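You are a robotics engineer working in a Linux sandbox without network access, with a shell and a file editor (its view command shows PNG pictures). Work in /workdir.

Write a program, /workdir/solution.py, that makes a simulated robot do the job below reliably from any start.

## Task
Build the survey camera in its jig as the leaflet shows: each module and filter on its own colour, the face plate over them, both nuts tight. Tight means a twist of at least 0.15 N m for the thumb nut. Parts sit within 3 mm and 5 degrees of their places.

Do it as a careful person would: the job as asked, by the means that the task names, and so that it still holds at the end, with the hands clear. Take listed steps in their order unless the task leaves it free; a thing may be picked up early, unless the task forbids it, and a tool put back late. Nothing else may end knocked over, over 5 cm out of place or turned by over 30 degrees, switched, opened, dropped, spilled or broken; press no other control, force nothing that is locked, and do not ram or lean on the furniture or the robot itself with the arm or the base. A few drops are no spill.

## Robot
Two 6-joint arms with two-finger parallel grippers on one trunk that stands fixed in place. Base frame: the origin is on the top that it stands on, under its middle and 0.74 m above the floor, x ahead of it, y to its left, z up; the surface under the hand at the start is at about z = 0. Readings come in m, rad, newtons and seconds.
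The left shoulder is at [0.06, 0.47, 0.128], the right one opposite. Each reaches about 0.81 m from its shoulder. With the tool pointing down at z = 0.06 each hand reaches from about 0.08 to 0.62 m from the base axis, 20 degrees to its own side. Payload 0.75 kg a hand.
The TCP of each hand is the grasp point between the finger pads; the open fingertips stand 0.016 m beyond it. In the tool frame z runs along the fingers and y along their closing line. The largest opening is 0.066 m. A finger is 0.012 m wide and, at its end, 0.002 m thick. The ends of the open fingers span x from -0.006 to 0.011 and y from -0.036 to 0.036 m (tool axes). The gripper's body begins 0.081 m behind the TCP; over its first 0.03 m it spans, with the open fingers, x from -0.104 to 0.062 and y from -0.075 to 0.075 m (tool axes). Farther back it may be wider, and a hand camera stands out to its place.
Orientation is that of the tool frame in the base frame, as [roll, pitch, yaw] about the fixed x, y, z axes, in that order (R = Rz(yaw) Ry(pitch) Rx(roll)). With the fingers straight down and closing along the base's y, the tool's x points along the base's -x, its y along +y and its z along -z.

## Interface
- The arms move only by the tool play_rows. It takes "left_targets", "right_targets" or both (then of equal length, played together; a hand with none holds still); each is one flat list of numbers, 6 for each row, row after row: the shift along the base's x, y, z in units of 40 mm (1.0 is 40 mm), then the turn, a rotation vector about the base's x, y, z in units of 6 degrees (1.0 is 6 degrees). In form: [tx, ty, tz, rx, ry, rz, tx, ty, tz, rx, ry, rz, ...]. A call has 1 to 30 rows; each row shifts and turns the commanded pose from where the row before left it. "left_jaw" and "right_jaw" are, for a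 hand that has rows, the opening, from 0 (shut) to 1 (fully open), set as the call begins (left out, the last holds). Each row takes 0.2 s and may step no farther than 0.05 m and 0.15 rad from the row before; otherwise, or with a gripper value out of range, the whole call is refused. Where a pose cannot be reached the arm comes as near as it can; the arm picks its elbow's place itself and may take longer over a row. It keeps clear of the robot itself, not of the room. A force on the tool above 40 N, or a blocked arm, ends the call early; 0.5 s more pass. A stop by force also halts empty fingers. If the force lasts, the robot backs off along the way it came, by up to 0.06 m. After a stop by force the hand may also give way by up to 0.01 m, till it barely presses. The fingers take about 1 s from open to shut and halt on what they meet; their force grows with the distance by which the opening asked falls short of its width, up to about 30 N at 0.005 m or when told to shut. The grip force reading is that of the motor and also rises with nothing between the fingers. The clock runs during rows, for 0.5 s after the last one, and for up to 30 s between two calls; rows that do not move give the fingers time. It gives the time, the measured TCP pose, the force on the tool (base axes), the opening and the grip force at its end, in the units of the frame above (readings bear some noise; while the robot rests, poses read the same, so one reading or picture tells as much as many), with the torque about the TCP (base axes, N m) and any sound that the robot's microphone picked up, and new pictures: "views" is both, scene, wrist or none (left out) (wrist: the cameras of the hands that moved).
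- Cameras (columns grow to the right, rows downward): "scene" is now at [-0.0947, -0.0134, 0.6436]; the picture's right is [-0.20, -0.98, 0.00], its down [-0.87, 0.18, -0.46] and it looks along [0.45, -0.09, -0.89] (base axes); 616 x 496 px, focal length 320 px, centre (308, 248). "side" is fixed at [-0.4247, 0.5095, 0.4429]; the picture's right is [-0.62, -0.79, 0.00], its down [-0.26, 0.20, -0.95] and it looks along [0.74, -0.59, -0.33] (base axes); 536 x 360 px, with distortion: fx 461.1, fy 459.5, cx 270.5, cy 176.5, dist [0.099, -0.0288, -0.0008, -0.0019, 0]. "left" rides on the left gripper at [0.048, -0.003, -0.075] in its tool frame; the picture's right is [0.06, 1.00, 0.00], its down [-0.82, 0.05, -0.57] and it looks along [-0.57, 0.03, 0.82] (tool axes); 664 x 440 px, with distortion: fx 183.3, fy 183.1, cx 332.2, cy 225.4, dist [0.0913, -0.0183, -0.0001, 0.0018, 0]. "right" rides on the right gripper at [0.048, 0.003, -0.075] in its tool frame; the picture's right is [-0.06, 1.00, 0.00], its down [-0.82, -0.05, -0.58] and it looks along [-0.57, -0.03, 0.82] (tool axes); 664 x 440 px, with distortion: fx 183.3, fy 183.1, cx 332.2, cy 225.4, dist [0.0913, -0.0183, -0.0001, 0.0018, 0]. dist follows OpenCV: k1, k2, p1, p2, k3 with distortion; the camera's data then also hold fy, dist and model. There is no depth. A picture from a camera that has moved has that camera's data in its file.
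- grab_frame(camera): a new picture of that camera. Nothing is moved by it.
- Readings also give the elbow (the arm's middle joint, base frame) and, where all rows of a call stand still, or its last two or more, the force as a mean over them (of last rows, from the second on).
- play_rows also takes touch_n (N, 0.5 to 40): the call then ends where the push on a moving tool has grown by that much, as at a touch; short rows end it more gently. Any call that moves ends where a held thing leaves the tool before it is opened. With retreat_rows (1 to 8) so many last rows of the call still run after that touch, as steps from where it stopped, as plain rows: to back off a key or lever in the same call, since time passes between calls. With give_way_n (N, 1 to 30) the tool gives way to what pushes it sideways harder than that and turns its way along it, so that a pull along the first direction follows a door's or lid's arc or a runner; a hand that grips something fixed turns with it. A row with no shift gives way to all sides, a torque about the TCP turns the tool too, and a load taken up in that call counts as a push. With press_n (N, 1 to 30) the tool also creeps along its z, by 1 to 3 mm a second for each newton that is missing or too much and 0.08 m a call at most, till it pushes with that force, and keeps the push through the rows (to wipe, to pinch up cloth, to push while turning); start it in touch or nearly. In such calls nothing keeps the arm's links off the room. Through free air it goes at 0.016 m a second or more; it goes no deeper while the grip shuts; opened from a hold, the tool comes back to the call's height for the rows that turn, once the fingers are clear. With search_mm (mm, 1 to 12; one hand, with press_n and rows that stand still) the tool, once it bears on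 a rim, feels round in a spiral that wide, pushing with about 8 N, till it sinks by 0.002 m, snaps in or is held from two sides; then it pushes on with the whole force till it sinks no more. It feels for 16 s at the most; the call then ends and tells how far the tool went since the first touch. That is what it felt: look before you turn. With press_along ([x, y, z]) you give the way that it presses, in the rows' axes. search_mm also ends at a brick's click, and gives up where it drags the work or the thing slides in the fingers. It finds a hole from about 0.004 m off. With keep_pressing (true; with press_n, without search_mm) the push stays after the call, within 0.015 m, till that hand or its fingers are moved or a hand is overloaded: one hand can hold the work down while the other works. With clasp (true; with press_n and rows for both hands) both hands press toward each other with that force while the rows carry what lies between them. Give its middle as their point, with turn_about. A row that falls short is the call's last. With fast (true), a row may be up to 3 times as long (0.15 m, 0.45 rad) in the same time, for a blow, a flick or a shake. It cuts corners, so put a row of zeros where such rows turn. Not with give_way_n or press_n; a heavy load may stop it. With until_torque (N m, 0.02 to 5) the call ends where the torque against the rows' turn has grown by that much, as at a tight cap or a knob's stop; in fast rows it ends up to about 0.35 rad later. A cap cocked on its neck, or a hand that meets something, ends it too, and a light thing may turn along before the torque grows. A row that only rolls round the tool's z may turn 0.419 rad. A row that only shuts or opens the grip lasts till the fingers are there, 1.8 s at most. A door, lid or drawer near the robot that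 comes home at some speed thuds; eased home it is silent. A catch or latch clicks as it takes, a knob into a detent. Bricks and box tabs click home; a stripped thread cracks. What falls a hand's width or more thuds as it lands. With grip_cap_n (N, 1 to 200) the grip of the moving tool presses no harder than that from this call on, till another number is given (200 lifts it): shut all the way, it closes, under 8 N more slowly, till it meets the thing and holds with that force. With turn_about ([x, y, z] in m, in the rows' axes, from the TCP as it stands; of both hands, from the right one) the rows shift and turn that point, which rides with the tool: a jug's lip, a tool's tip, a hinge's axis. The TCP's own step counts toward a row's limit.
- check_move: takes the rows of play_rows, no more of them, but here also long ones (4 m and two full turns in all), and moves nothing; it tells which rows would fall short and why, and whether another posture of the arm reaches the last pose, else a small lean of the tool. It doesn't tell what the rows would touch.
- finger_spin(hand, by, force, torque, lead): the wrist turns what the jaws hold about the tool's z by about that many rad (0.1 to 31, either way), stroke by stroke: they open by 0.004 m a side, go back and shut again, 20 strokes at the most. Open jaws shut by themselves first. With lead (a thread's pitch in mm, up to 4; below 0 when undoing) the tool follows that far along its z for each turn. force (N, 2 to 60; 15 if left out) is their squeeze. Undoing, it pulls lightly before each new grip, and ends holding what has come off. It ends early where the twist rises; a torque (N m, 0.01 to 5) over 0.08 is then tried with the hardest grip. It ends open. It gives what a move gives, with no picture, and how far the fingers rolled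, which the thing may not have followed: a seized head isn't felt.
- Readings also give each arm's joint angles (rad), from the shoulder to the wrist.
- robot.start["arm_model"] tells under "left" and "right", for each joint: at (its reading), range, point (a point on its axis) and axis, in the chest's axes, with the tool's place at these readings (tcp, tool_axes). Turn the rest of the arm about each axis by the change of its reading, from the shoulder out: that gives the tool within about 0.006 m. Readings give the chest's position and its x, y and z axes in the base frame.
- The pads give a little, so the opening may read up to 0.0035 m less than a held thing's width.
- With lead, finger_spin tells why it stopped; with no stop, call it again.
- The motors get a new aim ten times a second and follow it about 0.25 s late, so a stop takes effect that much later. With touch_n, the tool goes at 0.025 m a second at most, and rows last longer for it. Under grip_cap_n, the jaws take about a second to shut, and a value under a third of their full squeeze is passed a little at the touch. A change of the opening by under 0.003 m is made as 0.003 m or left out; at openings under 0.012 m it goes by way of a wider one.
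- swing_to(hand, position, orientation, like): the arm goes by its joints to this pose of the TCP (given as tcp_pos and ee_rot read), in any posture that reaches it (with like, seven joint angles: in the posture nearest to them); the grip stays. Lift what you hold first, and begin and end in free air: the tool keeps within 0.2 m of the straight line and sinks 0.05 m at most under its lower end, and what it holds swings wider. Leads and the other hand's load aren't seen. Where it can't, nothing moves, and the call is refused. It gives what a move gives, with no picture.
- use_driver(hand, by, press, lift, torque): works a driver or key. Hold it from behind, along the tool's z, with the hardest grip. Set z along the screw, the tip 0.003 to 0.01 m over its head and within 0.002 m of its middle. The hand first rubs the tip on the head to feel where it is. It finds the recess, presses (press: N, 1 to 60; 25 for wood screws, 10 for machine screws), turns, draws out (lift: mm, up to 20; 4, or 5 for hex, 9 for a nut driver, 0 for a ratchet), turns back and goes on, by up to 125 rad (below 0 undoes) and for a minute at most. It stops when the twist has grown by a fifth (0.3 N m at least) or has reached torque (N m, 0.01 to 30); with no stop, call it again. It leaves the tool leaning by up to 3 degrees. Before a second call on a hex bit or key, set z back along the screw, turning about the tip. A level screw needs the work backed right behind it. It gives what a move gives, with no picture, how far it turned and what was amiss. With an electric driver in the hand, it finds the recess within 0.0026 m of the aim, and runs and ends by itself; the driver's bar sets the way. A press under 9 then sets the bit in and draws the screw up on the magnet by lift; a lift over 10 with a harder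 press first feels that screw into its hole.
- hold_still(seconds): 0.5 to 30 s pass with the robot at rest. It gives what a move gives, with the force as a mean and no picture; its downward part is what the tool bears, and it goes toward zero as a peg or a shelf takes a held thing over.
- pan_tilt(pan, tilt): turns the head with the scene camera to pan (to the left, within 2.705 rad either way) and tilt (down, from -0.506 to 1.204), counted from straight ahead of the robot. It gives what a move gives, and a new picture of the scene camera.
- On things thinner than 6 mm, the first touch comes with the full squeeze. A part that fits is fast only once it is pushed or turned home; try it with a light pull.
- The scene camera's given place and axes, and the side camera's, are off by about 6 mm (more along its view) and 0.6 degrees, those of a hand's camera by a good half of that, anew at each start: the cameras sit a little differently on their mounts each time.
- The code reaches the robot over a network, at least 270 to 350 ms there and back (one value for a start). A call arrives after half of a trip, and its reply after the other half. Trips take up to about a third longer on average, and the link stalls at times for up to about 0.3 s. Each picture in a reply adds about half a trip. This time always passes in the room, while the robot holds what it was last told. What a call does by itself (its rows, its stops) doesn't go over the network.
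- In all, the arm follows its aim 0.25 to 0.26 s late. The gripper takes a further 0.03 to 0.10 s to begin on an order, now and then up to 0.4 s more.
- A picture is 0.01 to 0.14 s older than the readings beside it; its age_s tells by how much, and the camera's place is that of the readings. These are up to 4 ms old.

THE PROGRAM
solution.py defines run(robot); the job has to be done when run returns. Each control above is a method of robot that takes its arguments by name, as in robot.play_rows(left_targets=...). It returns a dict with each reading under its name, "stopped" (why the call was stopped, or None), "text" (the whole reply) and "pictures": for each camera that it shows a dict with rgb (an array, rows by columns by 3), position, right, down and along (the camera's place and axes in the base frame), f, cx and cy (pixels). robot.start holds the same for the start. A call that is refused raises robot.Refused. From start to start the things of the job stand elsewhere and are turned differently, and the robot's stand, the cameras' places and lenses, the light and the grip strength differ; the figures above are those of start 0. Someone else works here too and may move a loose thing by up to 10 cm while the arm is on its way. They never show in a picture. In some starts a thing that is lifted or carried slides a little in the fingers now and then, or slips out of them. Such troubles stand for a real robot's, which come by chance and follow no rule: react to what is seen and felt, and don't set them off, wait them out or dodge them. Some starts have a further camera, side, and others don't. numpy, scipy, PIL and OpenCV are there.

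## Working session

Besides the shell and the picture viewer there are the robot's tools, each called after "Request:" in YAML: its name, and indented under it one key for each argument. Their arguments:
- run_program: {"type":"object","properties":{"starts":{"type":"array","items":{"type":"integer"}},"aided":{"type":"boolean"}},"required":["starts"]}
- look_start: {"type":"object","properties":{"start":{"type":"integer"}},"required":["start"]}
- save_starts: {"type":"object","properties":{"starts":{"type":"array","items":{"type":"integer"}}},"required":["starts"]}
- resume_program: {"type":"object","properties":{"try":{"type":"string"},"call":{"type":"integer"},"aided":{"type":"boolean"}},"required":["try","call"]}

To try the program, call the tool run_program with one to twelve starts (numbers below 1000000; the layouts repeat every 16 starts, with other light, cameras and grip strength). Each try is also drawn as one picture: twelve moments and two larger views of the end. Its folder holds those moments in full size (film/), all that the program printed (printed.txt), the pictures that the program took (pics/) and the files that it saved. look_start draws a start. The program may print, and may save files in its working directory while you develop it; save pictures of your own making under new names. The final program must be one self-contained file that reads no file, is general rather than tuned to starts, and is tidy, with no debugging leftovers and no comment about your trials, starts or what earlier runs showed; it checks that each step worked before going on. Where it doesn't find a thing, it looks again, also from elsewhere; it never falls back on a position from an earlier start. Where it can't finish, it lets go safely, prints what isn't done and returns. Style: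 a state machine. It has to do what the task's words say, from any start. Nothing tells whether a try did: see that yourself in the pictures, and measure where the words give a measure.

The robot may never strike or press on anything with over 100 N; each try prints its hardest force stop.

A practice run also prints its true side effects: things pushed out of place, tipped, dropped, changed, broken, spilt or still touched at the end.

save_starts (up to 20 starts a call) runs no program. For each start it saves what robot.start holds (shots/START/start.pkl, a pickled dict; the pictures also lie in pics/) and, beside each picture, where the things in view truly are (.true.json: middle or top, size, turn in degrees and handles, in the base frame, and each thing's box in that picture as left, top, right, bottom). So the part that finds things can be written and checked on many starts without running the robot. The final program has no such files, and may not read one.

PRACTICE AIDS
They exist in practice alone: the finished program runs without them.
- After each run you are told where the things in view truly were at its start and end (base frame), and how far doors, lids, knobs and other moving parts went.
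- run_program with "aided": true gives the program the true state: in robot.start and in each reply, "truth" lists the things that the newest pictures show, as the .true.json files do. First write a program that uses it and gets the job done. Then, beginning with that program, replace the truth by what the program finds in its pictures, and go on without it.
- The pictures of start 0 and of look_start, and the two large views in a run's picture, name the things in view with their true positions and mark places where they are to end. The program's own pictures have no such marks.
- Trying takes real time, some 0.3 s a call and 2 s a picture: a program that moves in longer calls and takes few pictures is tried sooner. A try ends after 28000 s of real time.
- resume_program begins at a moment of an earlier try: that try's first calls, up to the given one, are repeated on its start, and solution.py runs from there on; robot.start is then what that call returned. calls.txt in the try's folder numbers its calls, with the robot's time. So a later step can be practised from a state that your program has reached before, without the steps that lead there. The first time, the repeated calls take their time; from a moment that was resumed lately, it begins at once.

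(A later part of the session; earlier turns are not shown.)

```bash
cd /workdir && cat src/f_arm* src/g_bench*
```

```text
# ----------------------------------------------------------------------------- the arms

JOINTS = [0, 1, 3, 4, 5, 6]          # the readings list a seventh, fixed joint
DOWN = np.diag([-1.0, 1.0, -1.0])
OPENING = 66 * MM
TIP = np.array([3.6, 0, 16]) * MM    # middle of the fingertips' end in the tool frame
PLAY = np.array([2, 18, 4, 1.5, 2.2, 2]) * 1e-3      # half of each joint's friction band, rad
ENCODER = 0.5e-3                     # noise of a joint reading, rad
# Expected size of an arm's errors: joint zeros, sag per metre of lever, its stand, its camera's mount.
ERROR_SIZES = np.r_[[0.04] * 6, [0.025] * 6, [0.012, 0.012, 0.004, 0.005, 0.005, 0.01], [0.004] * 3, [0.007] * 3]


class Halted(Exception):
    """A move could not be made, or ended early."""


def twist_map(lever):
    """Carries a twist about one point over to a point that lies lever away from it."""
    matrix = np.eye(6)
    matrix[:3, 3:] = np.cross(np.eye(3), lever).T
    return matrix


def finger_edges(view, opening):
    """The outline of the two fingertips, in the tool frame, as the hand's camera sees it."""
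    points, normals = [], []
    for side in (-1, 1):
        front = np.array([8.65 * MM, side * opening / 2, TIP[2]])
        back = np.array([-1.45 * MM, side * opening / 2, TIP[2]])
        outer, inner = np.array([0.19, side * 0.485, -1]), np.array([-0.354, side * 0.099, -1])
        lines = ((0.8 * front + 0.2 * back, 0.2 * front + 0.8 * back, -side),
                 (front + side * MM * Y + outer * 3 * MM, front + side * MM * Y + outer * 22 * MM, side),
                 (back + inner * 2 * MM, back + inner * 25 * MM, -side))
        for a, b, sign in lines:
            along = unit(view.pixel(b) - view.pixel(a))
            points.append(np.linspace(a, b, 14))
            normals.append(np.tile(sign * np.array([along[1], -along[0]]), (14, 1)))
    count = 14 * len(points)
    return Edges(np.vstack(points), np.vstack(normals), np.full(count, "black"), np.full(count, ""))


class Chain:
    """The joints of one arm, and its errors as far as they are known."""

    def __init__(self, start, side):
        model = start["arm_model"][side]
        chest = Pose(start["chest position"], square_up(np.array(start["chest axes"]).T))
        self.rest = np.array(model["at"])[JOINTS]
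        self.limits = np.array(model["range"])[JOINTS]
        self.points = chest @ np.array(model["point"])[JOINTS]
        self.axes = unit(np.array(model["axis"])[JOINTS] @ chest.R.T)
        self.tool = chest @ Pose(model["tcp"], square_up(np.array(model["tool_axes"]).T))
        self.shoulder = self.points[1]
        self.errors = np.zeros(len(ERROR_SIZES))

    def nominal(self, q):
        """Tool pose and Jacobian as the robot itself reckons them."""
        link, points, axes = Pose(), [], []
        for point, axis, angle in zip(self.points, self.axes, q - self.rest):
            points.append(link @ point)
            axes.append(link.R @ axis)
            R = turn(axis * angle)
            link = link @ Pose(point - R @ point, R)
        tool = link @ self.tool
        return tool, np.vstack([np.cross(axes, tool.p - np.array(points)).T, np.array(axes).T])

    def actual(self, q):
        """Tool pose and Jacobian with the errors taken in."""
        lever = -self.nominal(q)[1][2]
        tool, jacobian = self.nominal(q + self.errors[:6] + self.errors[6:12] * lever)
        stand = Pose(self.shoulder).nudged(self.errors[12:18]) @ Pose(-self.shoulder)
        return stand @ tool, jacobian

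    @staticmethod
    def solve(forward, target, q):
        """Joint angles that bring forward to target, or None."""
        q = np.array(q, float)
        for _ in range(30):
            tool, jacobian = forward(q)
            miss = tool.twist_to(target)
            if np.abs(miss).max() < 2e-5:
                return q
            change = np.linalg.solve(jacobian.T @ jacobian + 1e-6 * np.eye(6), jacobian.T @ miss)
            q += change * min(1.0, 0.5 / np.abs(change).max())
        return None

    def reach(self, target):
        """Joint angles, elbow up and well inside their ranges, for a true tool pose; or None."""
        wrist = target.p - 0.2 * target.R[:, 2] - self.shoulder
        share = np.linalg.norm(wrist) / 0.606
        if not 0.27 < share < 0.99:
            return None
        heading = np.arctan2(wrist[1], wrist[0])
        bend = 2 * np.arccos(share)
        rise = np.arctan2(wrist[2], np.hypot(*wrist[:2]))
        q = np.array([heading * np.sign(self.axes[0, 2]), 1.37 - rise - bend / 2, bend + 0.2, 0, 1.3, 0])
        guess, jacobian = self.actual(q)
        q[5] = wrap(guess.yaw - target.yaw) * -np.sign(jacobian[5, 5])
        q = self.solve(self.actual, target, q)
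        if q is None:
            return None
        q[5] = wrap(q[5])
        return q if self.allows(q, 0.12) else None

    def allows(self, q, margin):
        inside = np.all(q > self.limits[:, 0] + margin) and np.all(q < self.limits[:, 1] - margin)
        return inside and q[2] > 0.36 + margin and q[4] > 0.18 + margin and abs(q[3]) < 1.42 - margin

    def glide(self, q, target):
        """Joint path along a straight line to target, rolling the way that the wrist allows; or None."""
        end = self.reach(target)
        if end is None:
            return None
        start, jacobian = self.actual(q)
        spin = np.sign(jacobian[5, [0, 5]]) @ (end - q)[[0, 5]]
        rest = turn_of(turn(-Z * spin) @ target.R @ start.R.T)
        spin += rest[2]
        rest = turn_of(turn(-Z * spin) @ target.R @ start.R.T)
        count = int(max(np.linalg.norm(target.p - start.p) / 0.03, (abs(spin) + np.linalg.norm(rest)) / 0.115)) + 1
        path = []
        for share in np.arange(1, count + 1) / count:
            pose = Pose(start.p + (target.p - start.p) * share, turn(Z * spin * share) @ turn(rest * share) @ start.R)
            last, q = q, self.solve(self.actual, pose, q)
            if q is None or not self.allows(q, 0.02) or np.abs(q - last).max() > 0.5:
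                return None
            path.append(q)
        return path


class Friction:
    """How far each joint trails its command: a steady sag, plus or minus the play of its friction."""

    def __init__(self):
        self.state = np.c_[np.zeros(6), PLAY]
        self.spread = np.array([np.diag([8e-3, 0.3 * play]) ** 2 for play in PLAY])

    def lag(self, way):
        return self.state[:, 0] + way * self.state[:, 1]

    def learn(self, way, went, lag):
        self.spread[:, 0, 0] += min(6e-3, 0.3e-3 + 0.02 * np.linalg.norm(went[:5])) ** 2
        self.spread[:, 1, 1] += (0.03 * PLAY) ** 2
        surprise = lag - self.lag(way)
        for j in np.flatnonzero((way * went > 1.5e-3) | (way * surprise > 0)):
            slope = np.array([1, way[j]])
            noise = min(5e-3, 1e-3 + 0.015 * abs(went[j]))
            gain = self.spread[j] @ slope / (slope @ self.spread[j] @ slope + noise ** 2)
            self.state[j] += gain * surprise[j]
            self.spread[j] -= np.outer(gain, slope @ self.spread[j])
        self.state = np.c_[np.clip(self.state[:, 0], -0.06, 0.06), np.clip(self.state[:, 1], 0.2 * PLAY, 2.5 * PLAY)]


class Arm:
    """One arm: its readings, its camera, and moves that allow for the friction of its joints."""

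    def __init__(self, robot, side):
        self.robot, self.side = robot, side
        self.chain = Chain(robot.start, side)
        self.read(robot.start)
        self.aim = self.q.copy()                 # the joints' command
        self.friction = Friction()
        given = View(robot.start["pictures"].get(side) or robot.grab_frame(camera=side)["pictures"][side])
        self.given_mount = self.chain.nominal(self.q)[0].inv @ given.pose
        self.sightings = []                      # (joints, camera pose, information) from the housing
        self.finger_fit = None

    # readings and calibration

    def read(self, reply):
        self.reply = reply
        q = np.array(reply[self.side + "_joint angles"])[JOINTS]
        told = Pose(reply[self.side + "_tcp_pos"], Rotation.from_euler("xyz", reply[self.side + "_ee_rot"]).as_matrix())
        tool, jacobian = self.chain.nominal(q)
        weight = np.array([3.0] * 3 + [1.0] * 3)
        scaled = jacobian * weight[:, None]
        self.q = q + np.linalg.solve(scaled.T @ scaled + 0.3 * np.eye(6), scaled.T @ (weight * tool.twist_to(told)))
        self.width = reply[self.side + "_grip_width"]
        self.twist = reply[self.side + "_torque"][2]

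    @property
    def tool(self):
        return self.chain.actual(self.q)[0]

    @property
    def mount(self):
        return self.given_mount.nudged(self.chain.errors[18:])

    @property
    def fingers(self):
        return finger_shape(self.width), self.tool

    def look(self):
        self.play([self.aim], views="wrist")
        return View(self.reply["pictures"][self.side], self.tool @ self.mount)

    def sight_fingers(self, pictures):
        """Finds where the camera sits on the hand from pictures of the open fingers."""
        view = View(self.reply["pictures"][self.side], self.mount)
        view.rgb = np.median(pictures, 0).astype(np.float32)
        edges = finger_edges(view, self.width)
        start = slide_search(view, edges, Pose(), 10 * MM, stride=MM)[0]
        found = fit(view, edges, start, [0.005] * 3 + [0.01] * 3, prior=Pose(), reaches=(6, 4, 3, 2, 1.5))
        if found.share > 0.6:
            carry = np.linalg.inv(twist_map(view.pose.p - found.pose.p))
            self.finger_fit = (found.pose.inv @ view.pose, carry.T @ found.information @ carry)
        return found.share > 0.6

    def sight_housing(self, view, found, housing):
        """Takes a fit of the housing as a measurement of the camera's pose."""
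        camera = housing @ found.pose.inv @ view.pose
        carry = np.linalg.inv(twist_map(view.pose.p - found.pose.p))
        self.sightings.append((self.q.copy(), camera, carry.T @ found.information @ carry))
        self.calibrate()

    def calibrate(self):
        chain = self.chain
        for _ in range(3):
            normal = np.diag(ERROR_SIZES ** -2.0)
            pull = -normal @ chain.errors
            for q, seen, information in self.sightings:
                tool, jacobian = chain.actual(q)
                camera = tool @ self.mount
                joints = twist_map(camera.p - tool.p) @ jacobian
                slopes = np.hstack([joints, joints * -jacobian[2], twist_map(camera.p - chain.shoulder),
                                    np.kron(np.eye(2), tool.R)])
                scatter = joints @ joints.T * (1.5 * ENCODER) ** 2 + np.diag([0.1 * MM] * 3 + [1e-3] * 3) ** 2
                weight = information @ np.linalg.inv(np.eye(6) + scatter @ information)
                normal += slopes.T @ weight @ slopes
                pull += slopes.T @ weight @ camera.twist_to(seen)
            if self.finger_fit:
                seen, information = self.finger_fit
                normal[18:, 18:] += information
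                pull[18:] += information @ self.mount.twist_to(seen)
            chain.errors = chain.errors + np.linalg.solve(normal, pull)

    # moves

    def play(self, aims, jaw=None, **options):
        """Runs the joints' command through a list of aims, one row each."""
        poses = [self.chain.nominal(q)[0] for q in [self.aim, *aims]]
        scale = np.array([0.04] * 3 + [6 * DEG] * 3)
        rows = [a.twist_to(b) / scale for a, b in zip(poses, poses[1:])]
        if jaw is not None:
            options[self.side + "_jaw"] = float(np.clip(jaw / OPENING, 0, 1))
        for first in range(0, len(rows), 30):
            options[self.side + "_targets"] = np.ravel(rows[first:first + 30]).tolist()
            self.read(self.robot.play_rows(**options))
            if self.reply["stopped"]:
                self.aim = self.q + self.friction.lag(0)
                raise Halted(self.reply["stopped"])
            self.aim = np.array(aims[first:first + 30][-1])

    def grip(self, jaw):
        self.play([self.aim] * 2, jaw)

    def roll(self, angle, step, **options):
        """Turns the last joint alone."""
        count = int(np.ceil(abs(angle) / step))
        self.play([self.aim + np.eye(6)[5] * angle * (k + 1) / count for k in range(count)], **options)

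    def anchor(self):
        """Makes the robot's command and the aim kept here agree again."""
        pose = self.chain.nominal(self.aim)[0]
        self.read(self.robot.swing_to(hand=self.side, position=pose.p.tolist(), like=np.insert(self.q, 2, 0).tolist(),
                                      orientation=Rotation.from_matrix(pose.R).as_euler("xyz").tolist()))

    def follow(self, path, jaw=None, learn=True):
        """Leads the joints along a path of wanted readings, each pulled through its friction band."""
        before, aims, last = self.q.copy(), [], self.aim
        way = np.zeros(6)
        for a, b in zip([before, *path], path):
            way = np.where(np.abs(b - a) > 0.4e-3, np.sign(b - a), way)
            goal = b + self.friction.lag(way)
            step = self.chain.nominal(last)[0].twist_to(self.chain.nominal(goal)[0])
            count = int(np.ceil(max(np.linalg.norm(step[:3]) / 0.035, np.linalg.norm(step[3:]) / 0.13, 1e-6)))
            aims += [last + (goal - last) * (k + 1) / count for k in range(count)]
            last = goal
        self.play(aims + [last] * 3 + [path[-1] + self.friction.lag(0)], jaw)
        if np.abs(self.q - path[-1]).max() > 0.07:
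            self.aim = self.q + self.friction.lag(0)
            raise Halted("the arm fell short")
        if learn:
            self.friction.learn(way, self.q - before, last - self.q)

    def line(self, target, jaw=None, gently=False):
        """A straight move of the tool to a true pose; a gentle one is slow and may end in touch."""
        start, path, q = self.tool, [], self.q
        twist = start.twist_to(target)
        count = int(np.ceil(max(np.linalg.norm(twist[:3]) / (0.003 if gently else 0.02), np.linalg.norm(twist[3:]) / 0.12, 1e-6)))
        for k in range(count):
            q = Chain.solve(self.chain.actual, start.nudged(twist * (k + 1) / count), q)
            if q is None:
                raise Halted("out of reach")
            path.append(q)
        self.follow(path, jaw, learn=not gently)

    def settle(self, target, tolerance, point=TIP, tries=4):
        """Corrects the tool until a point that rides with it is at its place."""
        for _ in range(tries):
            tool = self.tool
            miss = target @ point - tool @ point
            if max(np.hypot(*miss[:2]), abs(miss[2]) / 2, np.linalg.norm(tool.twist_to(target)[3:]) * 0.04) < tolerance:
                return
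            self.line(target)


# ----------------------------------------------------------------------------- what is where, and how to get at it

TRAVEL = 0.108                       # height of the TCP on its way
TILTS = np.array([0, 12, -12, 24, -24, 34]) * DEG
Stance = namedtuple("Stance", "cost tool")
Plan = namedtuple("Plan", "cost arm tool")


def stance(x, y, z, yaw=0.0, tilt=0.0):
    """A tool pose with the fingers down, tilted away from the camera's side."""
    return Pose((x, y, z), turn(Z * yaw) @ turn(-Y * tilt) @ DOWN)


def raised(tool):
    return Pose((*tool.p[:2], TRAVEL), tool.R)


def twins(kind, pose):
    """All poses in which a part looks the same."""
    return [pose @ Pose.flat(0, 0, 0, yaw) for yaw in np.arange(0, 2 * np.pi - 0.01, kind.period)]


def grasps(kind, tilt):
    """Tool poses in the frame of an upright part, apart from its symmetry."""
    for yaw in (0, np.pi / 2) if kind is PLATE else (0,):
        R = stance(0, 0, 0, yaw, tilt).R
        lowest = min((R @ (TIP + X * side * 5 * MM - kind.pad))[2] for side in (-1, 1))
        yield Pose(Z * (kind.tips - lowest) - R @ kind.pad, R)


class Part:
    """A part of the camera. Its pose is None while it is lost, and rough until a hand's camera has seen it."""

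    def __init__(self, kind, paint):
        self.kind, self.paint, self.shape = kind, paint, kind.shape(paint)
        self.pose, self.rough = None, True
        self.place = None                        # pose in the housing's frame, once it is built in

    def __str__(self):
        return f"{self.paint} {self.kind.name}"


class Bench:
    """The things on the table, and the ways in which the arms can work among them."""

    def __init__(self, arms):
        self.arms = arms
        self.parts = [Part(kind, colour) for kind in (MODULE, FILTER) for colour in COLOURS]
        self.parts += [Part(PLATE, "black"), Part(NUT, "gold"), Part(NUT, "gold")]
        self.home = self.housing = self.frames = self.leaflet = self.bare = None
        self.shunned = []                        # tool poses at which something did not work

    # the state of the table

    def loose(self, kind=None):
        return [part for part in self.parts if part.place is None and kind in (None, part.kind)]

    def built(self, kind=None):
        return [part for part in self.parts if part.place is not None and kind in (None, part.kind)]

    def work(self, but=None):
        """The housing and what is built into it, as (shape, pose)."""
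        inside = [(part.shape, self.housing @ part.place) for part in self.built() if part is not but]
        return [(housing_shape(self.frames), self.housing), *inside]

    def fixtures(self):
        tall = [(MAST, Pose())] + [(ARM_BASE, Pose.flat(*arm.chain.shoulder[:2])) for arm in self.arms]
        return tall + ([(LEAFLET, self.leaflet @ Pose(R=turn(Y * LEAFLET_LEAN)))] if self.leaflet else [])

    def around(self, point, but=None, radius=0.2):
        """The low things near a point."""
        things = [(part.shape, part.pose) for part in self.loose() if part.pose and part is not but]
        things += [(JIG, self.home), *self.work(but)]
        return [(shape, pose) for shape, pose in things if np.linalg.norm((pose.p - point)[:2]) < radius]

    def seat(self, part):
        """Where a part belongs, in the housing's frame; for a nut, the tip of its stud."""
        if part.kind is MODULE:
            return Pose.flat(*PITCH * np.array(CORNERS[self.frames.index(part.paint)]), SEAT)
        if part.kind is FILTER:
            return Pose(self.module_under(part).place.p + Z * BODY)
        if part.kind is PLATE:
            return Pose.flat(0, 0, POST_TOP, np.pi / 2)
        studs = [Pose.flat(0, side * STUD, STUD_TOP) for side in (-1, 1)]
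        free = [stud for stud in studs if all(stud.p[1] * nut.place.p[1] < 0 for nut in self.built(NUT))]
        return min(free, key=lambda stud: (self.housing @ stud).p[1])

    def module_under(self, part):
        return next(module for module in self.built(MODULE) if module.paint == part.paint)

    def take_stock(self, survey):
        """Notes the things that a survey shows; parts that are still where they were keep their poses."""
        if self.home is None:
            self.home, self.frames = survey.housing() or (None, None)
            self.housing = self.home
            if self.home is None:
                return
        self.leaflet = self.leaflet or survey.leaflet()
        known = [(JIG + [block("", 0.106, 0.106, 0, RIM + 3 * MM)], self.home), *self.work()]
        spots = np.dstack([GROUND, np.zeros(GROUND.shape[:2])])
        allowed = within_work(GROUND) & ~footprint(JIG, (self.home.inv @ spots)[..., :2])
        if self.leaflet:
            sheet = [block("", 0.3, LEAFLET_WIDTH + 0.02, 0, 2 * MM, 0.15)]
            known.append((sheet, self.leaflet))
            allowed &= ~footprint(sheet, (self.leaflet.inv @ spots)[..., :2])
        if self.bare is None:
            self.bare = allowed & (survey.from_above(survey.strange, 0, 1) < 0.6)
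        for plate in self.loose(PLATE):
            self.match([plate], [survey.plate(allowed)])
            known += [(plate.shape, plate.pose)] if plate.pose else []
        patches = {paint: survey.patches(paint, known) for paint in (*COLOURS, "gold")}
        patches["gold"] = [patch for patch in patches["gold"]
                           if all(np.linalg.norm(patch.place - red.place) > 20 * MM for red in patches["red"])]
        for paint, found in patches.items():
            parts = [part for part in self.loose() if part.paint == paint]
            self.match(parts, [Pose(patch.place) for patch in sorted(found[:len(parts)], key=lambda patch: patch.dark)])

    @staticmethod
    def match(parts, poses):
        poses, strays = [pose for pose in poses if pose], []
        for part in parts:
            near = [pose for pose in poses if part.pose and np.linalg.norm((pose.p - part.pose.p)[:2]) < 30 * MM]
            if near:
                poses.remove(min(near, key=lambda pose: np.linalg.norm(pose.p - part.pose.p)))
            else:
                strays.append(part)
        for part, pose in zip(sorted(strays, key=lambda part: part.pose is not None), poses):
            part.pose, part.rough = pose, True

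    def free_spots(self, kind, near, but):
        """Flat poses on bare table with room for a part and the fingers, the nearest first."""
        size = 0.095 if kind is PLATE else 0.04
        room = ndimage.distance_transform_edt(self.bare) * CELL
        spots = np.array([(*spot, 0.01) for spot in GROUND[::5, ::5][room[::5, ::5] > size]]).reshape(-1, 3)
        tried = []
        for spot in spots[np.argsort(np.linalg.norm(spots[:, :2] - near[:2], axis=1))]:
            if all(np.linalg.norm(spot - other) > 0.04 for other in tried):
                if clearance(spot[None], self.around(spot, but) + self.fixtures()) > size:
                    tried.append(spot)
                    yield Pose.flat(*spot[:2])

    # planning

    def rate(self, arm, tool, opening, low):
        """The cost of coming down to a tool pose; infinite where it is out of reach or has no room."""
        postures = [arm.chain.reach(tool)]
        postures.append(None if postures[0] is None else arm.chain.reach(raised(tool)))
        if postures[1] is None:
            return np.inf
        fingers, body = hand_points(opening)
        tall = min(clearance(pose @ np.vstack([fingers, body]), self.fixtures()) for pose in (tool, raised(tool)))
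        room = min(tall - 6 * MM, clearance(tool @ fingers, low), clearance(tool @ body, [*low, (TABLE, Pose())]) - 6 * MM)
        if room < 2 * MM:
            return np.inf
        cramped = max(0, 1 - room / (16 * MM)) * 4
        stretched = sum(max(0, 0.95 - q[2]) + max(0, 0.7 - q[4]) + max(0, abs(q[3]) - 0.5) for q in postures) * 2
        wound = max(0, abs(postures[0][5]) - 2.5) * 2
        shunned = sum(np.linalg.norm(tool.p - other.p) < 0.04 and abs(wrap(tool.yaw - other.yaw)) < 40 * DEG for other in self.shunned)
        return cramped + stretched + wound + 0.1 * abs(postures[0][5] - arm.q[5]) + 2 * shunned

    def best_stance(self, arm, part, pose, grasp, in_work=False):
        """The best way for an arm to hold a part at a pose, be it on the table or in the work."""
        low = [] if in_work else self.around(pose.p, part)
        best = Stance(np.inf, None)
        for twin in twins(part.kind, pose)[::1 + (part.kind.period < 30 * DEG)]:
            tool = twin @ grasp
            cost = self.rate(arm, tool, part.kind.opening, low)
            if in_work:
                cost += 0.3 * unit((tool.p - self.housing.p)[:2]) @ tool.R[:2, 0]
            if cost < best.cost:
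                best = Stance(cost, tool)
        return best

    def cheapest(self, part, pose, goals, in_work, current):
        """The best arm and grasp that take a part from a pose to one of some goals."""
        best = Plan(np.inf, None, None)
        for tilt in TILTS[:1] if part.kind is NUT and in_work else TILTS:
            for arm in sorted(self.arms, key=lambda arm: arm is not current):
                for grasp in grasps(part.kind, tilt):
                    cost = abs(tilt) / (12 * DEG) + 0.5 * (tilt < 0) + 0.7 * (arm is not current)
                    if cost < best.cost:
                        pick = self.best_stance(arm, part, pose, grasp)
                        cost += pick.cost
                    if cost < best.cost:
                        cost += min((self.best_stance(arm, part, goal, grasp, in_work).cost for goal in goals), default=np.inf)
                    if cost < best.cost:
                        best = Plan(cost, arm, pick.tool)
        return best

    def way_stations(self, part, near, count):
        """Free spots on the table from which a part can go straight to its seat."""
        seat = [self.housing @ self.seat(part)]
        spots = itertools.islice(self.free_spots(part.kind, near, part), 30)
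        return itertools.islice((spot for spot in spots if self.cheapest(part, spot, seat, True, None).cost < 4), count)

    def plan(self, part, current):
        """How to pick a part up: for its seat, or else for a spot from which the other arm takes it on."""
        direct = self.cheapest(part, part.pose, [self.housing @ self.seat(part)], True, current)
        if direct.cost < 6:
            return direct
        relay = self.cheapest(part, part.pose, list(self.way_stations(part, self.housing.p * (0.6, 0, 0), 4)), False, current)
        return relay if relay.cost + 4 < direct.cost else direct

    def vantages(self, arm):
        """Tool poses from which a hand's camera sees the housing from several sides."""
        away = unit((self.home.p - arm.chain.shoulder) * (1, 1, 0))
        side = np.sign(arm.chain.shoulder[1])
        for swing, tilt in ((-95, 0), (-25, 0), (10, 22), (50, 0), (105, 0)):
            yaw = np.arctan2(away[1], away[0]) + side * swing * DEG
            ahead = turn(Z * yaw) @ X * (0.025 if tilt == 0 else -0.02)
            tools = (stance(*(self.home.p + ahead - away * back)[:2], TRAVEL, yaw, tilt * DEG) for back in np.arange(0, 0.2, 0.02))
            yield from itertools.islice((tool for tool in tools if self.rate(arm, tool, OPENING, []) < 1.5), 1)

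    def route(self, arm, target, load):
        """A joint path to a tool pose that keeps the hand and its load off the tall things; or None."""
        points = np.vstack([*hand_points(OPENING), load])
        start, fixtures = arm.tool, self.fixtures()
        wanted = min(25 * MM, *(clearance(pose @ points, fixtures) - 3 * MM for pose in (start, target)))
        side = np.sign(arm.chain.shoulder[1])
        hubs = [np.array([x, side * y, TRAVEL]) for x, y in ((0.26, 0.2), (0.26, 0.08), (0.3, 0.35), (0.18, 0.2))]
        hubs.sort(key=lambda hub: np.linalg.norm(hub - start.p) + np.linalg.norm(hub - target.p))
        choices = [[]] + [[Pose(hub, R) for R in turns] for turns in ([start.R, target.R], [start.R], [target.R]) for hub in hubs]
        best = (0, None)
        for stops in choices:
            path = [arm.q]
            for stop in [*stops, target]:
                leg = path and arm.chain.glide(path[-1], stop)
                path = leg and path + leg
            room = min(clearance(arm.chain.actual(q)[0] @ points, fixtures) for q in path) if path else -1
            if room > best[0]:
                best = (room, path[1:])
            if path and room >= wanted:
                return path[1:]
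        return best[1]
```

```bash
cd /workdir && cat src/d_vision* src/e_survey* dev/trace.py dev/lib.py dev/summ.py
```

```text
# ----------------------------------------------------------------------------- pictures and edge fitting

def log_colour(rgb):
    return np.log(np.asarray(rgb, np.float32) + 12)


def chroma(rgb):
    """Colour apart from brightness, as a complex number."""
    r, g, b = np.moveaxis(log_colour(rgb), -1, 0)
    return (2 * r - g - b) / 6 ** 0.5 + 1j * (g - b) / 2 ** 0.5


HUES = {"red": 0, "gold": 48, "green": 132, "blue": 212, "purple": 277}
NEUTRAL = ("", "white", "skip")


def likeness(rgb, paint):
    """How strongly colours speak for a paint; about 0 for neutral ones."""
    if paint in HUES:
        own = chroma(rgb) * np.exp(-1j * HUES[paint] * DEG)
        return np.clip(own.real - 0.8 * np.abs(own.imag), -0.1, 1.1)
    if paint == "black":
        return np.clip(0.6 * (np.log(200) - log_colour(rgb).max(-1)) - 0.6 * np.abs(chroma(rgb)), -0.3, 1.2)
    return np.zeros(np.shape(rgb)[:-1])


class View:
    """A picture, its lens, and the pose of its camera (x right, y down, z along)."""

    def __init__(self, picture, pose=None):
        self.rgb = np.asarray(picture["rgb"], np.float32)
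        self.focal = np.array([picture["f"], picture.get("fy") or picture["f"]], float)
        self.centre = np.array([picture["cx"], picture["cy"]], float) - 0.5
        self.dist = np.zeros(5) if picture.get("dist") is None else np.array(picture["dist"], float)
        axes = np.array([picture["right"], picture["down"], picture["along"]], float).T
        self.pose = pose or Pose(picture["position"], square_up(axes))

    def _bend(self, x, y):
        k1, k2, p1, p2, k3 = self.dist
        r2 = np.minimum(x * x + y * y, 4.5)
        gain = 1 + r2 * (k1 + r2 * (k2 + r2 * k3))
        bent = (x * gain + 2 * p1 * x * y + p2 * (r2 + 2 * x * x), y * gain + p1 * (r2 + 2 * y * y) + 2 * p2 * x * y)
        return np.stack(bent, -1) * self.focal + self.centre

    def pixel(self, points):
        own = self.pose.inv @ points
        depth = np.maximum(own[..., 2], 1e-4)
        return self._bend(own[..., 0] / depth, own[..., 1] / depth)

    def ray(self, pixels):
        flat = (pixels - self.centre) / self.focal
        for _ in range(10 if self.dist.any() else 0):
            flat = flat + 0.9 * (pixels - self._bend(flat[..., 0], flat[..., 1])) / self.focal
        return unit(np.concatenate([flat, np.ones_like(flat[..., :1])], -1)) @ self.pose.R.T

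    def on_level(self, pixels, z):
        rays = self.ray(np.asarray(pixels, float))
        return self.pose.p + rays * ((z - self.pose.p[2]) / np.minimum(rays[..., 2:], -1e-3))

    def shows(self, pixels, margin=0):
        height, width = self.rgb.shape[:2]
        return np.all((pixels >= margin) & (pixels <= np.array([width, height]) - 1 - margin), -1)

    def colour(self, pixels):
        return sample(self.rgb, pixels)


def sample(image, pixels):
    """Bilinear values of an image at (column, row) places."""
    height, width = image.shape[:2]
    u = np.clip(pixels[..., 0], 0, width - 1.001)
    v = np.clip(pixels[..., 1], 0, height - 1.001)
    i, j = u.astype(int), v.astype(int)
    a, b = u - i, v - j
    if image.ndim == 3:
        a, b = a[..., None], b[..., None]
    return (image[j, i] * (1 - a) + image[j, i + 1] * a) * (1 - b) + (image[j + 1, i] * (1 - a) + image[j + 1, i + 1] * a) * b


Edges = namedtuple("Edges", "points normals behind ahead")
Fit = namedtuple("Fit", "pose share count information")
SWELL = 0.3                          # pixels


def visible_edges(view, shape, pose, others=(), step=1.5 * MM, room=1.5):
    """The places where a shape shows a clean change of paint, with the paints on both sides."""
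    eye = view.pose.p
    borders, lines = (wire([s for s in shape if s.paint != "skip" and (s.paint == "line") == thin], pose.inv @ eye, step)
                      for thin in (False, True))
    points, tangents = np.hstack([borders, lines])
    thin = np.arange(len(points)) >= len(borders[0])
    pixels = view.pixel(pose @ points)
    along = unit(view.pixel(pose @ (points + tangents * 1e-5)) - pixels)
    normals = np.c_[along[:, 1], -along[:, 0]]
    probes = pixels[:, None] + normals[:, None] * np.array([-room, -0.1, 0.1, room])[:, None]
    depth, paint = cast([(shape, pose), *others], eye, view.ray(probes))
    own = np.abs(depth[:, 1:3] - np.linalg.norm(pose @ points - eye, axis=1)[:, None]) < 1.5 * MM
    nearest = own[np.arange(len(own)), depth[:, 1:3].argmin(1)]
    coloured = (own & np.isin(paint[:, 1:3], list(HUES))).any(1)
    good = (paint[:, 0] == paint[:, 1]) & ((paint[:, 1] == paint[:, 2]) == thin) & (paint[:, 2] == paint[:, 3])
    good &= nearest & view.shows(pixels, 4) & (coloured | (paint != "skip").all(1)) & ~np.isin(paint, NEUTRAL).all(1)
    paint[thin] = "line"
    return Edges(points[good], normals[good], paint[good, 1], paint[good, 2])


def contrast(edges, colours):
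    """For colours sampled across each edge: high on its near side, low on its far side."""
    value = np.zeros(colours.shape[:-1])
    for paint in set(edges.behind) | set(edges.ahead):
        for side, sign in ((edges.behind, 1), (edges.ahead, -1)):
            rows = side == paint
            value[rows] += sign * likeness(colours[rows], paint)
    return value


def find_edges(view, edges, pose, reach):
    """The nearest fitting edge across each expected one: its pixel, and whether there is one."""
    fine, gap = 0.25, 6
    offsets = np.arange(-reach - 2.5, reach + 2.51, fine)
    start = view.pixel(pose @ edges.points)
    colours = view.colour(start[:, None] + edges.normals[:, None] * offsets[:, None])
    value = contrast(edges, colours)
    drop = np.zeros_like(value)
    drop[:, gap:-gap] = value[:, :-2 * gap] - value[:, 2 * gap:]
    change = ndimage.gaussian_filter1d(colours, 2.5, axis=1, order=1, mode="nearest")
    slope = np.linalg.norm(change, axis=2)
    for side, sign in ((edges.behind, -1), (edges.ahead, 1)):
        slope[side == "gold"] = np.maximum(sign * change[side == "gold"] @ (1, 0, -1), 0)
    thin = edges.behind == "line"
    slope[thin] = drop[thin] = np.maximum(40 * ndimage.gaussian_filter1d(log_colour(colours[thin]).max(-1), 3, axis=1, order=2), 0)
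    peak = (slope >= np.roll(slope, 1, 1)) & (slope > np.roll(slope, -1, 1)) & (np.abs(offsets) <= reach)
    merit = np.where(peak & (drop > 0.07), np.minimum(drop, 0.5) * np.sqrt(slope), 0)
    merit *= np.exp(-0.5 * (offsets / reach) ** 2)
    best, rows = np.clip(merit.argmax(1), 1, len(offsets) - 2), np.arange(len(start))
    a, b, c = slope[rows, best - 1], slope[rows, best], slope[rows, best + 1]
    offset = offsets[best] + fine * np.clip(0.5 * (a - c) / np.minimum(a - 2 * b + c, -1e-9), -1, 1)
    return start + edges.normals * offset[:, None], merit[rows, best] > 0


def slide_search(view, shape, pose, radius, others=(), yaws=(0.0,), stride=2 * MM, axes=(X, Y)):
    """The shift along two axes, and the turn about the upright, that best lay a shape on the picture."""
    grid = np.arange(-radius, radius + 1e-9, stride)
    shifts = grid[:, None, None] * axes[0] + grid[None, :, None] * axes[1]
    shifts = shifts[np.linalg.norm(shifts, axis=2) <= radius + 1e-9]
    soft = cv2.GaussianBlur(view.rgb, (0, 0), 1.0)
    shade = log_colour(soft.max(-1))
    maps, best = {}, (-np.inf, pose)
    for yaw in yaws:
        turned = Pose(pose.p, turn(Z * yaw) @ pose.R)
        edges = shape if isinstance(shape, Edges) else visible_edges(view, shape, turned, others, 2 * MM)
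        if len(edges.points) < 6:
            continue
        edges = Edges(*(field[::max(1, len(edges.points) // 90)] for field in edges))
        thin = edges.behind == "line"
        pixels = view.pixel((turned @ edges.points)[:, None] + shifts)
        drop = np.zeros(pixels.shape[:2])
        for paint in (set(edges.behind) | set(edges.ahead)) - {"line"}:
            if paint not in maps:
                maps[paint] = likeness(soft, paint)
            for side, sign in ((edges.behind, 1), (edges.ahead, -1)):
                rows = side == paint
                across = 2.0 * edges.normals[rows, None]
                drop[rows] += sign * (sample(maps[paint], pixels[rows] - across) - sample(maps[paint], pixels[rows] + across))
        if thin.any():
            across = 2.0 * edges.normals[thin, None]
            left, middle, right = (sample(shade, pixels[thin] + k * across) for k in (-1, 0, 1))
            drop[thin] = 2 * (np.minimum(left, right) - middle)
        score = np.tanh(drop / 0.3).mean(0)
        if score.max() > best[0]:
            best = (score.max(), turned.moved(shifts[score.argmax()]))
    return best[1], best[0]


def fit(view, shape, pose, spread, others=(), prior=None, reaches=(4, 2.5, 1.5, 1.5), step=1.5 * MM):
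    """Moves a shape (or given edges) onto a picture. spread says how far it may lie from prior.

    Blur lets painted areas seem a little larger or smaller than they are; that swell is a seventh unknown.
    """
    prior = prior or pose
    spread = np.asarray(spread, float)
    firmness = np.diag([0] * 6 + [SWELL ** -2])
    firmness[:6, :6] = np.diag(spread ** -2.0) if spread.ndim == 1 else np.linalg.inv(spread)
    swell = 0.0
    for reach in reaches:
        edges = shape if isinstance(shape, Edges) else visible_edges(view, shape, pose, others, step)
        if len(edges.points) < 6:
            return Fit(pose, 0.0, 0, np.zeros((6, 6)))
        seen, found = find_edges(view, edges, pose, reach)
        outward = np.isin(edges.ahead, NEUTRAL) * 1.0 - np.isin(edges.behind, NEUTRAL)
        noise = 0.15 * max(1.0, found.sum() / 25) ** 0.5

        def miss(candidate):
            return np.sum((view.pixel(candidate @ edges.points) - seen) * edges.normals, 1) + swell * outward

        error = miss(pose)
        slopes = np.stack([(miss(pose.nudged(d * 1e-5)) - error) / 1e-5 for d in np.eye(6)] + [outward], 1)
        change = np.zeros(7)
        for scale in np.linspace(reach / 2, max(reach / 5, 0.3), 5):
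            weight = found / (1 + ((error + slopes @ change) / scale) ** 2) ** 1.5 / noise ** 2
            information = slopes.T @ (slopes * weight[:, None])
            pull = firmness @ np.r_[pose.twist_to(prior), -swell] - slopes.T @ (weight * error)
            change = np.linalg.solve(information + firmness, pull)
        pose, swell = pose.nudged(change[:6]), swell + change[6]
    count = int(np.sum(found & (np.abs(miss(pose)) < 0.7)))
    cross = information[:6, 6]
    return Fit(pose, count / len(found), count, information[:6, :6] - np.outer(cross, cross) / (information[6, 6] + SWELL ** -2))

# ----------------------------------------------------------------------------- finding things on the table

CELL = 3 * MM
GROUND = np.stack(np.meshgrid(np.arange(-0.09, 0.78, CELL), np.arange(-0.69, 0.69, CELL), indexing="ij"), -1)
Patch = namedtuple("Patch", "place area dark")


def within_work(place):
    return (place[..., 0] > -0.06) & (place[..., 0] < 0.6) & (np.abs(place[..., 1]) < 0.66)


def footprint(solids, spots):
    """Which of some places (x, y) lie over a list of solids."""
    inside = np.zeros(spots.shape[:-1], bool)
    for s in solids:
        across = np.abs(spots - (s.x, s.y))
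        inside |= np.linalg.norm(across, axis=-1) < s.hx if s.round else np.all(across < (s.hx, s.hy), -1)
    return inside


class Survey:
    """A picture of the table, searched for the things of the job."""

    def __init__(self, view, hidden=()):
        self.view = view
        height, width = view.rgb.shape[:2]
        self.pixels = np.stack(np.meshgrid(np.arange(width), np.arange(height)), -1).astype(float)
        self.rays = view.ray(self.pixels)
        self.spots = view.pose.p + self.rays * ((0.012 - view.pose.p[2]) / np.minimum(self.rays[..., 2:], -1e-3))
        self.open = cast(hidden, view.pose.p, self.rays)[0] == np.inf
        near = self.open & (np.abs(self.spots[..., 0] - 0.27) < 0.25) & (np.abs(self.spots[..., 1]) < 0.6)
        self.soft = cv2.GaussianBlur(view.rgb, (0, 0), 0.7)
        self.table = np.median(self.soft[near], 0) if near.any() else np.full(3, 128.0)
        self.strange = np.clip(np.abs(chroma(self.soft) - chroma(self.table)) / max(0.2, 0.7 * abs(chroma(self.table))), 0, 1)

    def from_above(self, image, z, unseen):
        pixels = self.view.pixel(np.dstack([GROUND, np.full(GROUND.shape[:2], z)]))
        known = self.view.shows(pixels) & (sample(self.open.astype(float), pixels) > 0.5)
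        return np.where(known, sample(image, pixels), unseen).astype(np.float32)

    def outline(self, zones, z, yaws, allowed):
        """The flat pose at which weighted zones (weight, solids, cut-outs) best sort things from table."""
        plan = self.from_above(self.strange, z, 0.5)
        half = int(max(np.hypot(abs(s.x) + s.hx, abs(s.y) + s.hy) for _, solids, _ in zones for s in solids) / CELL) + 1
        grid = np.stack(np.meshgrid(*[np.arange(-half, half + 1) * CELL] * 2, indexing="ij"), -1)
        best = (None, -1.0)
        for yaw in yaws:
            own = grid @ turn(Z * yaw)[:2, :2]
            masks = [(weight, footprint(solids, own) & ~footprint(cuts, own)) for weight, solids, cuts in zones]
            kernel = sum(weight * mask / mask.sum() for weight, mask in masks).astype(np.float32)
            score = np.where(allowed, cv2.filter2D(plan, -1, kernel, borderType=cv2.BORDER_REPLICATE), -1)
            if score.max() > best[1]:
                best = (Pose.flat(*GROUND.reshape(-1, 2)[score.argmax()], 0, yaw), score.max())
        return best

    def leaflet(self):
        """The middle of the leaflet's foot, with x pointing behind it; or None."""
        sheet = [block("", 0.05, LEAFLET_WIDTH, 0, 0, 0.025)]
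        front = [block("", 0.03, LEAFLET_WIDTH, 0, 0, -0.015)]
        beside = [block("", 0.03, 0.04, 0, 0, 0.015, side * (LEAFLET_WIDTH / 2 + 0.03)) for side in (-1, 1)]
        pose, score = self.outline([(1, sheet, []), (-0.7, front, []), (-0.3, beside, [])], 0,
                                   np.arange(-45, 46, 3) * DEG, GROUND[..., 0] > 0.3)
        return pose if score > 0.6 else None

    def housing(self):
        """The housing's pose and the colours of its frames, or None."""
        base = JIG[:1]
        around = [block("", 2 * base[0].hx + 0.04, 2 * base[0].hy + 0.04, 0, 0)]
        jig, score = self.outline([(1, base, []), (-1, around, base)], base[0].z1, np.arange(-90, 90, 3) * DEG,
                                  (np.abs(GROUND[..., 0] - 0.3) < 0.2) & (np.abs(GROUND[..., 1]) < 0.35))
        if score < 0.45:
            return None
        along = np.linspace(-1, 1, 9)
        square = 17.8 * MM * np.array([(t, s) for t in along for s in (-1, 1)] + [(s, t) for t in along for s in (-1, 1)])
        frames = np.array([np.c_[square + PITCH * np.array(corner), np.full(len(square), RIM)] for corner in CORNERS])
        steps = np.arange(-14, 14.1, 1.0) * MM
        shifts = np.stack(np.meshgrid(steps, steps, [0], indexing="ij"), -1).reshape(-1, 3)
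        best = (-np.inf,)
        for yaw in np.arange(-6, 6.1, 1.0) * DEG:
            pose = Pose(jig.p, turn(Z * yaw) @ jig.R)
            tints = chroma(self.view.colour(self.view.pixel((pose @ frames)[:, :, None] + shifts))).mean(1)
            tints -= tints.mean(0)
            for order in itertools.permutations(COLOURS):
                score = sum((tint * np.exp(-1j * HUES[colour] * DEG)).real for tint, colour in zip(tints, order))
                if score.max() > best[0]:
                    best = (score.max(), pose.moved(shifts[score.argmax()]), order)
        return best[1:] if best[0] > 0.25 else None

    def plate(self, allowed):
        """The face plate's pose, or None."""
        sheet, holes = plate_shape()[:1], [s for s in plate_shape() if s.paint == "hole" and s.hx > 5 * MM]
        around = [block("", 2 * sheet[0].hx + 0.03, 2 * sheet[0].hy + 0.03, 0, 0)]
        cores = [s._replace(hx=0.6 * s.hx) for s in holes]
        pose, score = self.outline([(1, sheet, holes), (-0.55, around, sheet), (-0.45, cores, [])], SHEET,
                                   np.arange(-90, 90, 4) * DEG, allowed)
        return pose if score > 0.55 else None

    def patches(self, paint, known):
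        """The small patches of a paint that lie on the table, those on known things left out."""
        value = likeness(self.soft, paint) - max(likeness(self.table, paint), 0)
        if paint == "gold":
            value = likeness(self.soft * (self.table.mean() / self.table) ** 0.3, paint)
        labels = ndimage.label((value > 0.16) & self.open)[0]
        found = []
        for index, box in enumerate(ndimage.find_objects(labels), 1):
            box = tuple(slice(max(side.start - 6, 0), side.stop + 6) for side in box)
            own = labels[box] == index
            if not 4 <= own.sum() <= 5000:
                continue
            own[own] = cast(known, self.view.pose.p, self.rays[box][own])[0] == np.inf
            own &= value[box] > 0.45 * value[box][own].max(initial=0)
            if own.sum() < 4:
                continue
            place = self.spots[box][own].mean(0)
            seen = self.view.pose.inv @ place
            area = own.sum() * seen[2] ** 3 / np.linalg.norm(seen) / self.view.focal.prod()
            close = ndimage.binary_dilation(own, iterations=3)
            around = ndimage.binary_dilation(own, iterations=6) & ~close
            if within_work(place) and area < 2500 * MM ** 2 and np.sum(self.strange[box][around] < 0.6) > 0.62 * around.sum():
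                dark = np.percentile(self.soft[box][close].max(-1), 2) / np.median(self.soft[box][around].max(-1))
                found.append(Patch(place * (1, 1, 0), area, dark))
        merged = []
        for patch in sorted(found, key=lambda patch: -patch.area):
            twin = next((k for k, other in enumerate(merged) if np.linalg.norm(other.place - patch.place) < 28 * MM), None)
            if twin is None:
                merged.append(patch)
            else:
                merged[twin] = merged[twin]._replace(area=merged[twin].area + patch.area)
        return [patch for patch in merged if patch.area > 120 * MM ** 2]


# ---- development tracing (not part of the final program)
import pickle, inspect as _inspect, time as _time, traceback as _tb
np.set_printoptions(precision=3, suppress=True, linewidth=200)
LOG = []; JOB = [None]; PIC = {}
def say(*a): print(*a, file=open('say.txt', 'a'))
def r1(x, k=1000): return np.round(np.asarray(x)*k, 1)
def _tr(reply, part):
    if not part or not reply.get('truth'): return ''
    name = part.kind.name if part.kind in (PLATE, NUT) else str(part)
    return [(r1(t['centre']).astype(int).tolist(), t.get('yaw'), t.get('tilt')) for t in reply['truth'] if t['name'] == name]
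def _pp(p): return None if p is None else (p.p.copy(), p.R.copy())
def _sc(others): return [([tuple(s) for s in sh], _pp(p)) for sh, p in others]
_fit, _slide, _play, _look, _settle = fit, slide_search, Arm.play, Arm.look, Arm.settle
def _name(shape): return 'fingers' if isinstance(shape, Edges) else ({4: 'filter', 6: 'module', 9: 'plate', 13: 'housing'}[len(shape)] if shape[0].paint != 'gold' else 'nut')+':'+shape[0].paint[:3]
def fit(view, shape, pose, spread, others=(), prior=None, **k):
    f = _fit(view, shape, pose, spread, others, prior, **k); who = _inspect.stack()[1].function
    say(f'     fit {who} {_name(shape)} {f.share:.2f} {f.count} d', r1(pose.twist_to(f.pose)), 'at', r1(f.pose.p), 'lean', round(f.pose.lean/DEG, 1))
    if not isinstance(shape, Edges): LOG.append(dict(tag='fit', who=who, pic=PIC.get('n'), shape=[tuple(s) for s in shape], pose=_pp(pose), spread=spread, others=_sc(others), prior=_pp(prior), k=k, found=_pp(f.pose), share=f.share, count=f.count))
    return f
def slide_search(view, shape, pose, radius, *a, **k):
    p, s = _slide(view, shape, pose, radius, *a, **k); say(f'     slide {_name(shape)} {s:.2f}', r1(pose.twist_to(p))[[0, 1, 2, 5]]); return p, s
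def play(self, aims, jaw=None, **o):
    try: _play(self, aims, jaw, **o)
    finally:
        r = self.reply; h = self.side; who = [f.function for f in _inspect.stack()[1:4]]
        if r['stopped'] or 'grip' in who or 'roll' in who or [x for x in r['text'].split('\n') if x and not x.startswith(('left_', 'right_', 'left joints', 'right joints', 'chest', 'head', 'time'))]:
            say(f"   {who[0]} t={r['time']} w={r[h+'_grip_width']*1000:.1f} g={r[h+'_grip_force']} tz={r[h+'_torque'][2]} q5={self.q[5]:.3f} lag5={(self.aim-self.q)[5]*1000:.0f}", r['stopped'] or '',
                [x for x in r['text'].split('\n') if not x.startswith(('left_', 'right_', 'left joints', 'right joints', 'chest', 'head', 'time', 'stopped')) and x] or '')
def look(self):
    v = _look(self); r = self.reply; j = JOB[0]; PIC['n'] = PIC.get('n', -1)+1
    LOG.append(dict(tag='look', n=PIC['n'], call=CALLS[0], side=self.side, tool=_pp(self.tool), cam=_pp(v.pose), q=self.q.copy(), aim=self.aim.copy(), width=self.width, time=r['time'], truth=r.get('truth'), state=PIC.get('state'), part=str(j.part), held=_pp(j.held),
                    picture={k: x for k, x in r['pictures'][self.side].items() if k != 'rgb'}))
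    say(f"   look#{PIC['n']} c{CALLS[0]} t={r['time']} w={self.width*1000:.1f} tool", r1(self.tool.p), 'truth', _tr(r, j.part)); return v
Arm.play, Arm.look = play, look
_offset = Job.offset
def offset(self):
    o = _offset(self)
    if PIC.get('said') != PIC['n']: say('     offset', r1(o.p), 'lean', round(o.lean/DEG, 1), 'held', r1(self.held.p))
    PIC['said'] = PIC['n']; return o
Job.offset = offset
def _wrap(name):
    f = getattr(Job, name)
    def g(self):
        PIC['state'] = name
        say(f'{name.upper()} {self.part} {self.arm.side} c{CALLS[0]} t={self.arm.reply["time"]} cpu={_time.process_time():.0f}', self.trouble); self.trouble = self.trouble if name == 'give_up' else ''
        LOG.append(dict(tag='state', name=name, call=CALLS[0], snap=_snap(self)))
        if name == 'choose': pickle.dump(LOG, open('log.pkl', 'wb'))
        return f(self)
    g.__name__ = name; setattr(Job, name, g)
def _snap(j):
    b = j.bench
    return dict(arms=[dict(aim=a.aim.copy(), q=a.q.copy(), errors=a.chain.errors.copy(), fs=a.friction.state.copy(), fp=a.friction.spread.copy(), mount=_pp(a.given_mount)) for a in j.arms], arm=j.arms.index(j.arm), part=j.part and b.parts.index(j.part), held=_pp(j.held), goal=_pp(j.goal), strokes=j.strokes,
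                home=_pp(b.home), housing=_pp(b.housing), frames=b.frames, leaflet=_pp(b.leaflet), parts=[(_pp(p.pose), p.rough, _pp(p.place)) for p in b.parts])
for _n, _f in list(vars(Job).items()):
    if _n in 'begin survey calibrate choose approach search grasp carry put_down seat inspect start_thread screw tighten recover finish give_up stand_up'.split(): _wrap(_n)
CALLS = [0]
class _Robot:
    def __init__(self, r): self.r = r; self.start = r.start; self.Refused = r.Refused
    def __getattr__(self, n):
        def call(**k):
            out = getattr(self.r, n)(**k); CALLS[0] += 1
            if n == 'pan_tilt': LOG.append(dict(tag='scene', call=CALLS[0], truth=out.get('truth'), picture={k: x for k, x in out['pictures']['scene'].items() if k != 'rgb'}))
            return out
        return call
def run(robot):
    try:
        JOB[0] = Job(_Robot(robot)); LOG.append(dict(tag='start', start={k: v for k, v in robot.start.items() if k != 'pictures'})); JOB[0].run()
    except Exception: say(_tb.format_exc()); raise
    finally:
        if JOB[0]: print('visits to trouble states:', dict(Counter(e['name'] for e in LOG if e['tag'] == 'state' and e['name'] in ('search', 'put_down', 'recover', 'stand_up'))))
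        pickle.dump(LOG, open('log.pkl', 'wb'))
import glob, pickle, sys, os
for f in sorted(glob.glob('/workdir/src/[a-z]_*.py')): exec(compile(open(f).read(), f, 'exec'))
np.set_printoptions(precision=4, suppress=True, linewidth=200)
from mont import mont
def load(run): return pickle.load(open(f'/workdir/runs/{run}/log.pkl','rb'))
def overlay(view, items, others=(), half=None, size=500, centre=None):
    px=[];ok=[]
    for shape,pose in items:
        e=visible_edges(view,shape,pose,others)
        if len(e.points)==0: continue
        s,f=find_edges(view,e,pose,1.5); p=view.pixel(pose@e.points); px.append(p); ok.append(f&(np.linalg.norm(s-p,axis=1)<.7))
    px=np.vstack(px) if px else np.array([[330,200.]]);ok=np.concatenate(ok) if ok else [False]
    c=(px.min(0)+px.max(0))/2 if centre is None else np.array(centre); half=half or (px.max(0)-px.min(0)).max()/2+10; s=size/(2*half)
    M=np.array([[s,0,size/2-s*c[0]],[0,s,size/2-s*c[1]]])
    im=cv2.warpAffine((255*(view.rgb[:,:,::-1]/255)**.75).astype(np.uint8),M,(size,size),flags=cv2.INTER_CUBIC)
    for p,o in zip(px,ok): cv2.circle(im,tuple(np.round(M@[*p,1]).astype(int).tolist()),1,(0,255,255) if o else (0,0,255),-1)
    return im
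import json
def layout(n):
    out=[]
    srcs=[json.load(open(f))['things'] for f in glob.glob(f'/workdir/shots/{n%16}/pics/*.true.json')]
    for d in glob.glob(f'/workdir/runs/0[12][90]_start{32+n%16}'): srcs+=[r.get('truth') or [] for r in load(os.path.basename(d))]
    for T in srcs:
        for t in T:
            if not any(o['name']==t['name'] and np.linalg.norm(np.array(o['centre'])-t['centre'])<.02 for o in out): out.append(t)
    return out
def P_(x): return None if x is None else Pose(*x)
def sh_(s): return [Solid(*x) for x in s]
class Run:
    def __init__(s,name):
        s.dir=glob.glob(f'/workdir/runs/{name}*')[0]; s.L=pickle.load(open(s.dir+'/log.pkl','rb'))
        s.looks=[e for e in s.L if e['tag']=='look']; s.fits=[e for e in s.L if e['tag']=='fit']
        s.files=sorted((f for f in glob.glob(s.dir+'/pics/*.png') if ('left' in f or 'right' in f) and not os.path.basename(f).startswith('000_')),key=lambda f:int(os.path.basename(f).split('_')[0]))
    def view(s,n):
        e=s.looks[n]; f=s.files[n]; assert e['side'] in f,(f,e['side'])
        return View(dict(e['picture'],rgb=cv2.imread(f)[:,:,::-1]),P_(e['cam']))
    def args(s,f): return s.view(f['pic']),sh_(f['shape']),P_(f['pose']),f['spread'],[(sh_(a),P_(b)) for a,b in f['others']],P_(f['prior'])
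    def show(s,f,**k):
        v,shape,pose,spread,others,prior=s.args(f); return overlay(v,[(shape,P_(f['found']))],others,**k)
def kind_of(shape): return NUT if shape[0][-1]=='gold' else {4:FILTER,6:MODULE,9:PLATE}.get(len(shape))
def fresh(shape):
    k=kind_of(shape); return k.shape(shape[0][-1]) if k else sh_(shape)
import sys,glob,re
from collections import Counter
for pat in sys.argv[1:]:
  for d in sorted(glob.glob(f'/workdir/runs/{pat}*')):
    try: T=open(d+'/say.txt').read().split('\n')
    except: continue
    st=[l.split()[0] for l in T if l[:1].isupper() and l.split()[0].isupper()]
    ab=dict(BEGIN='',SURVEY='',CALIBRATE='cal ',CHOOSE=' |',APPROACH='a',GRASP='g',CARRY='c',SEAT='s',INSPECT='i',PUT_DOWN='P',SEARCH='?',RECOVER='!',START_THREAD='t',SCREW='w',TIGHTEN='T',FINISH=' DONE',GIVE_UP=' GAVE UP',STAND_UP='U')
    t=re.findall(r't=([\d.]+)',' '.join(T))
    print(d.split('/')[-1],''.join(ab.get(s,s) for s in st),t[-1] if t else '','CRASH' if any('Traceback' in l for l in T) else '')
```

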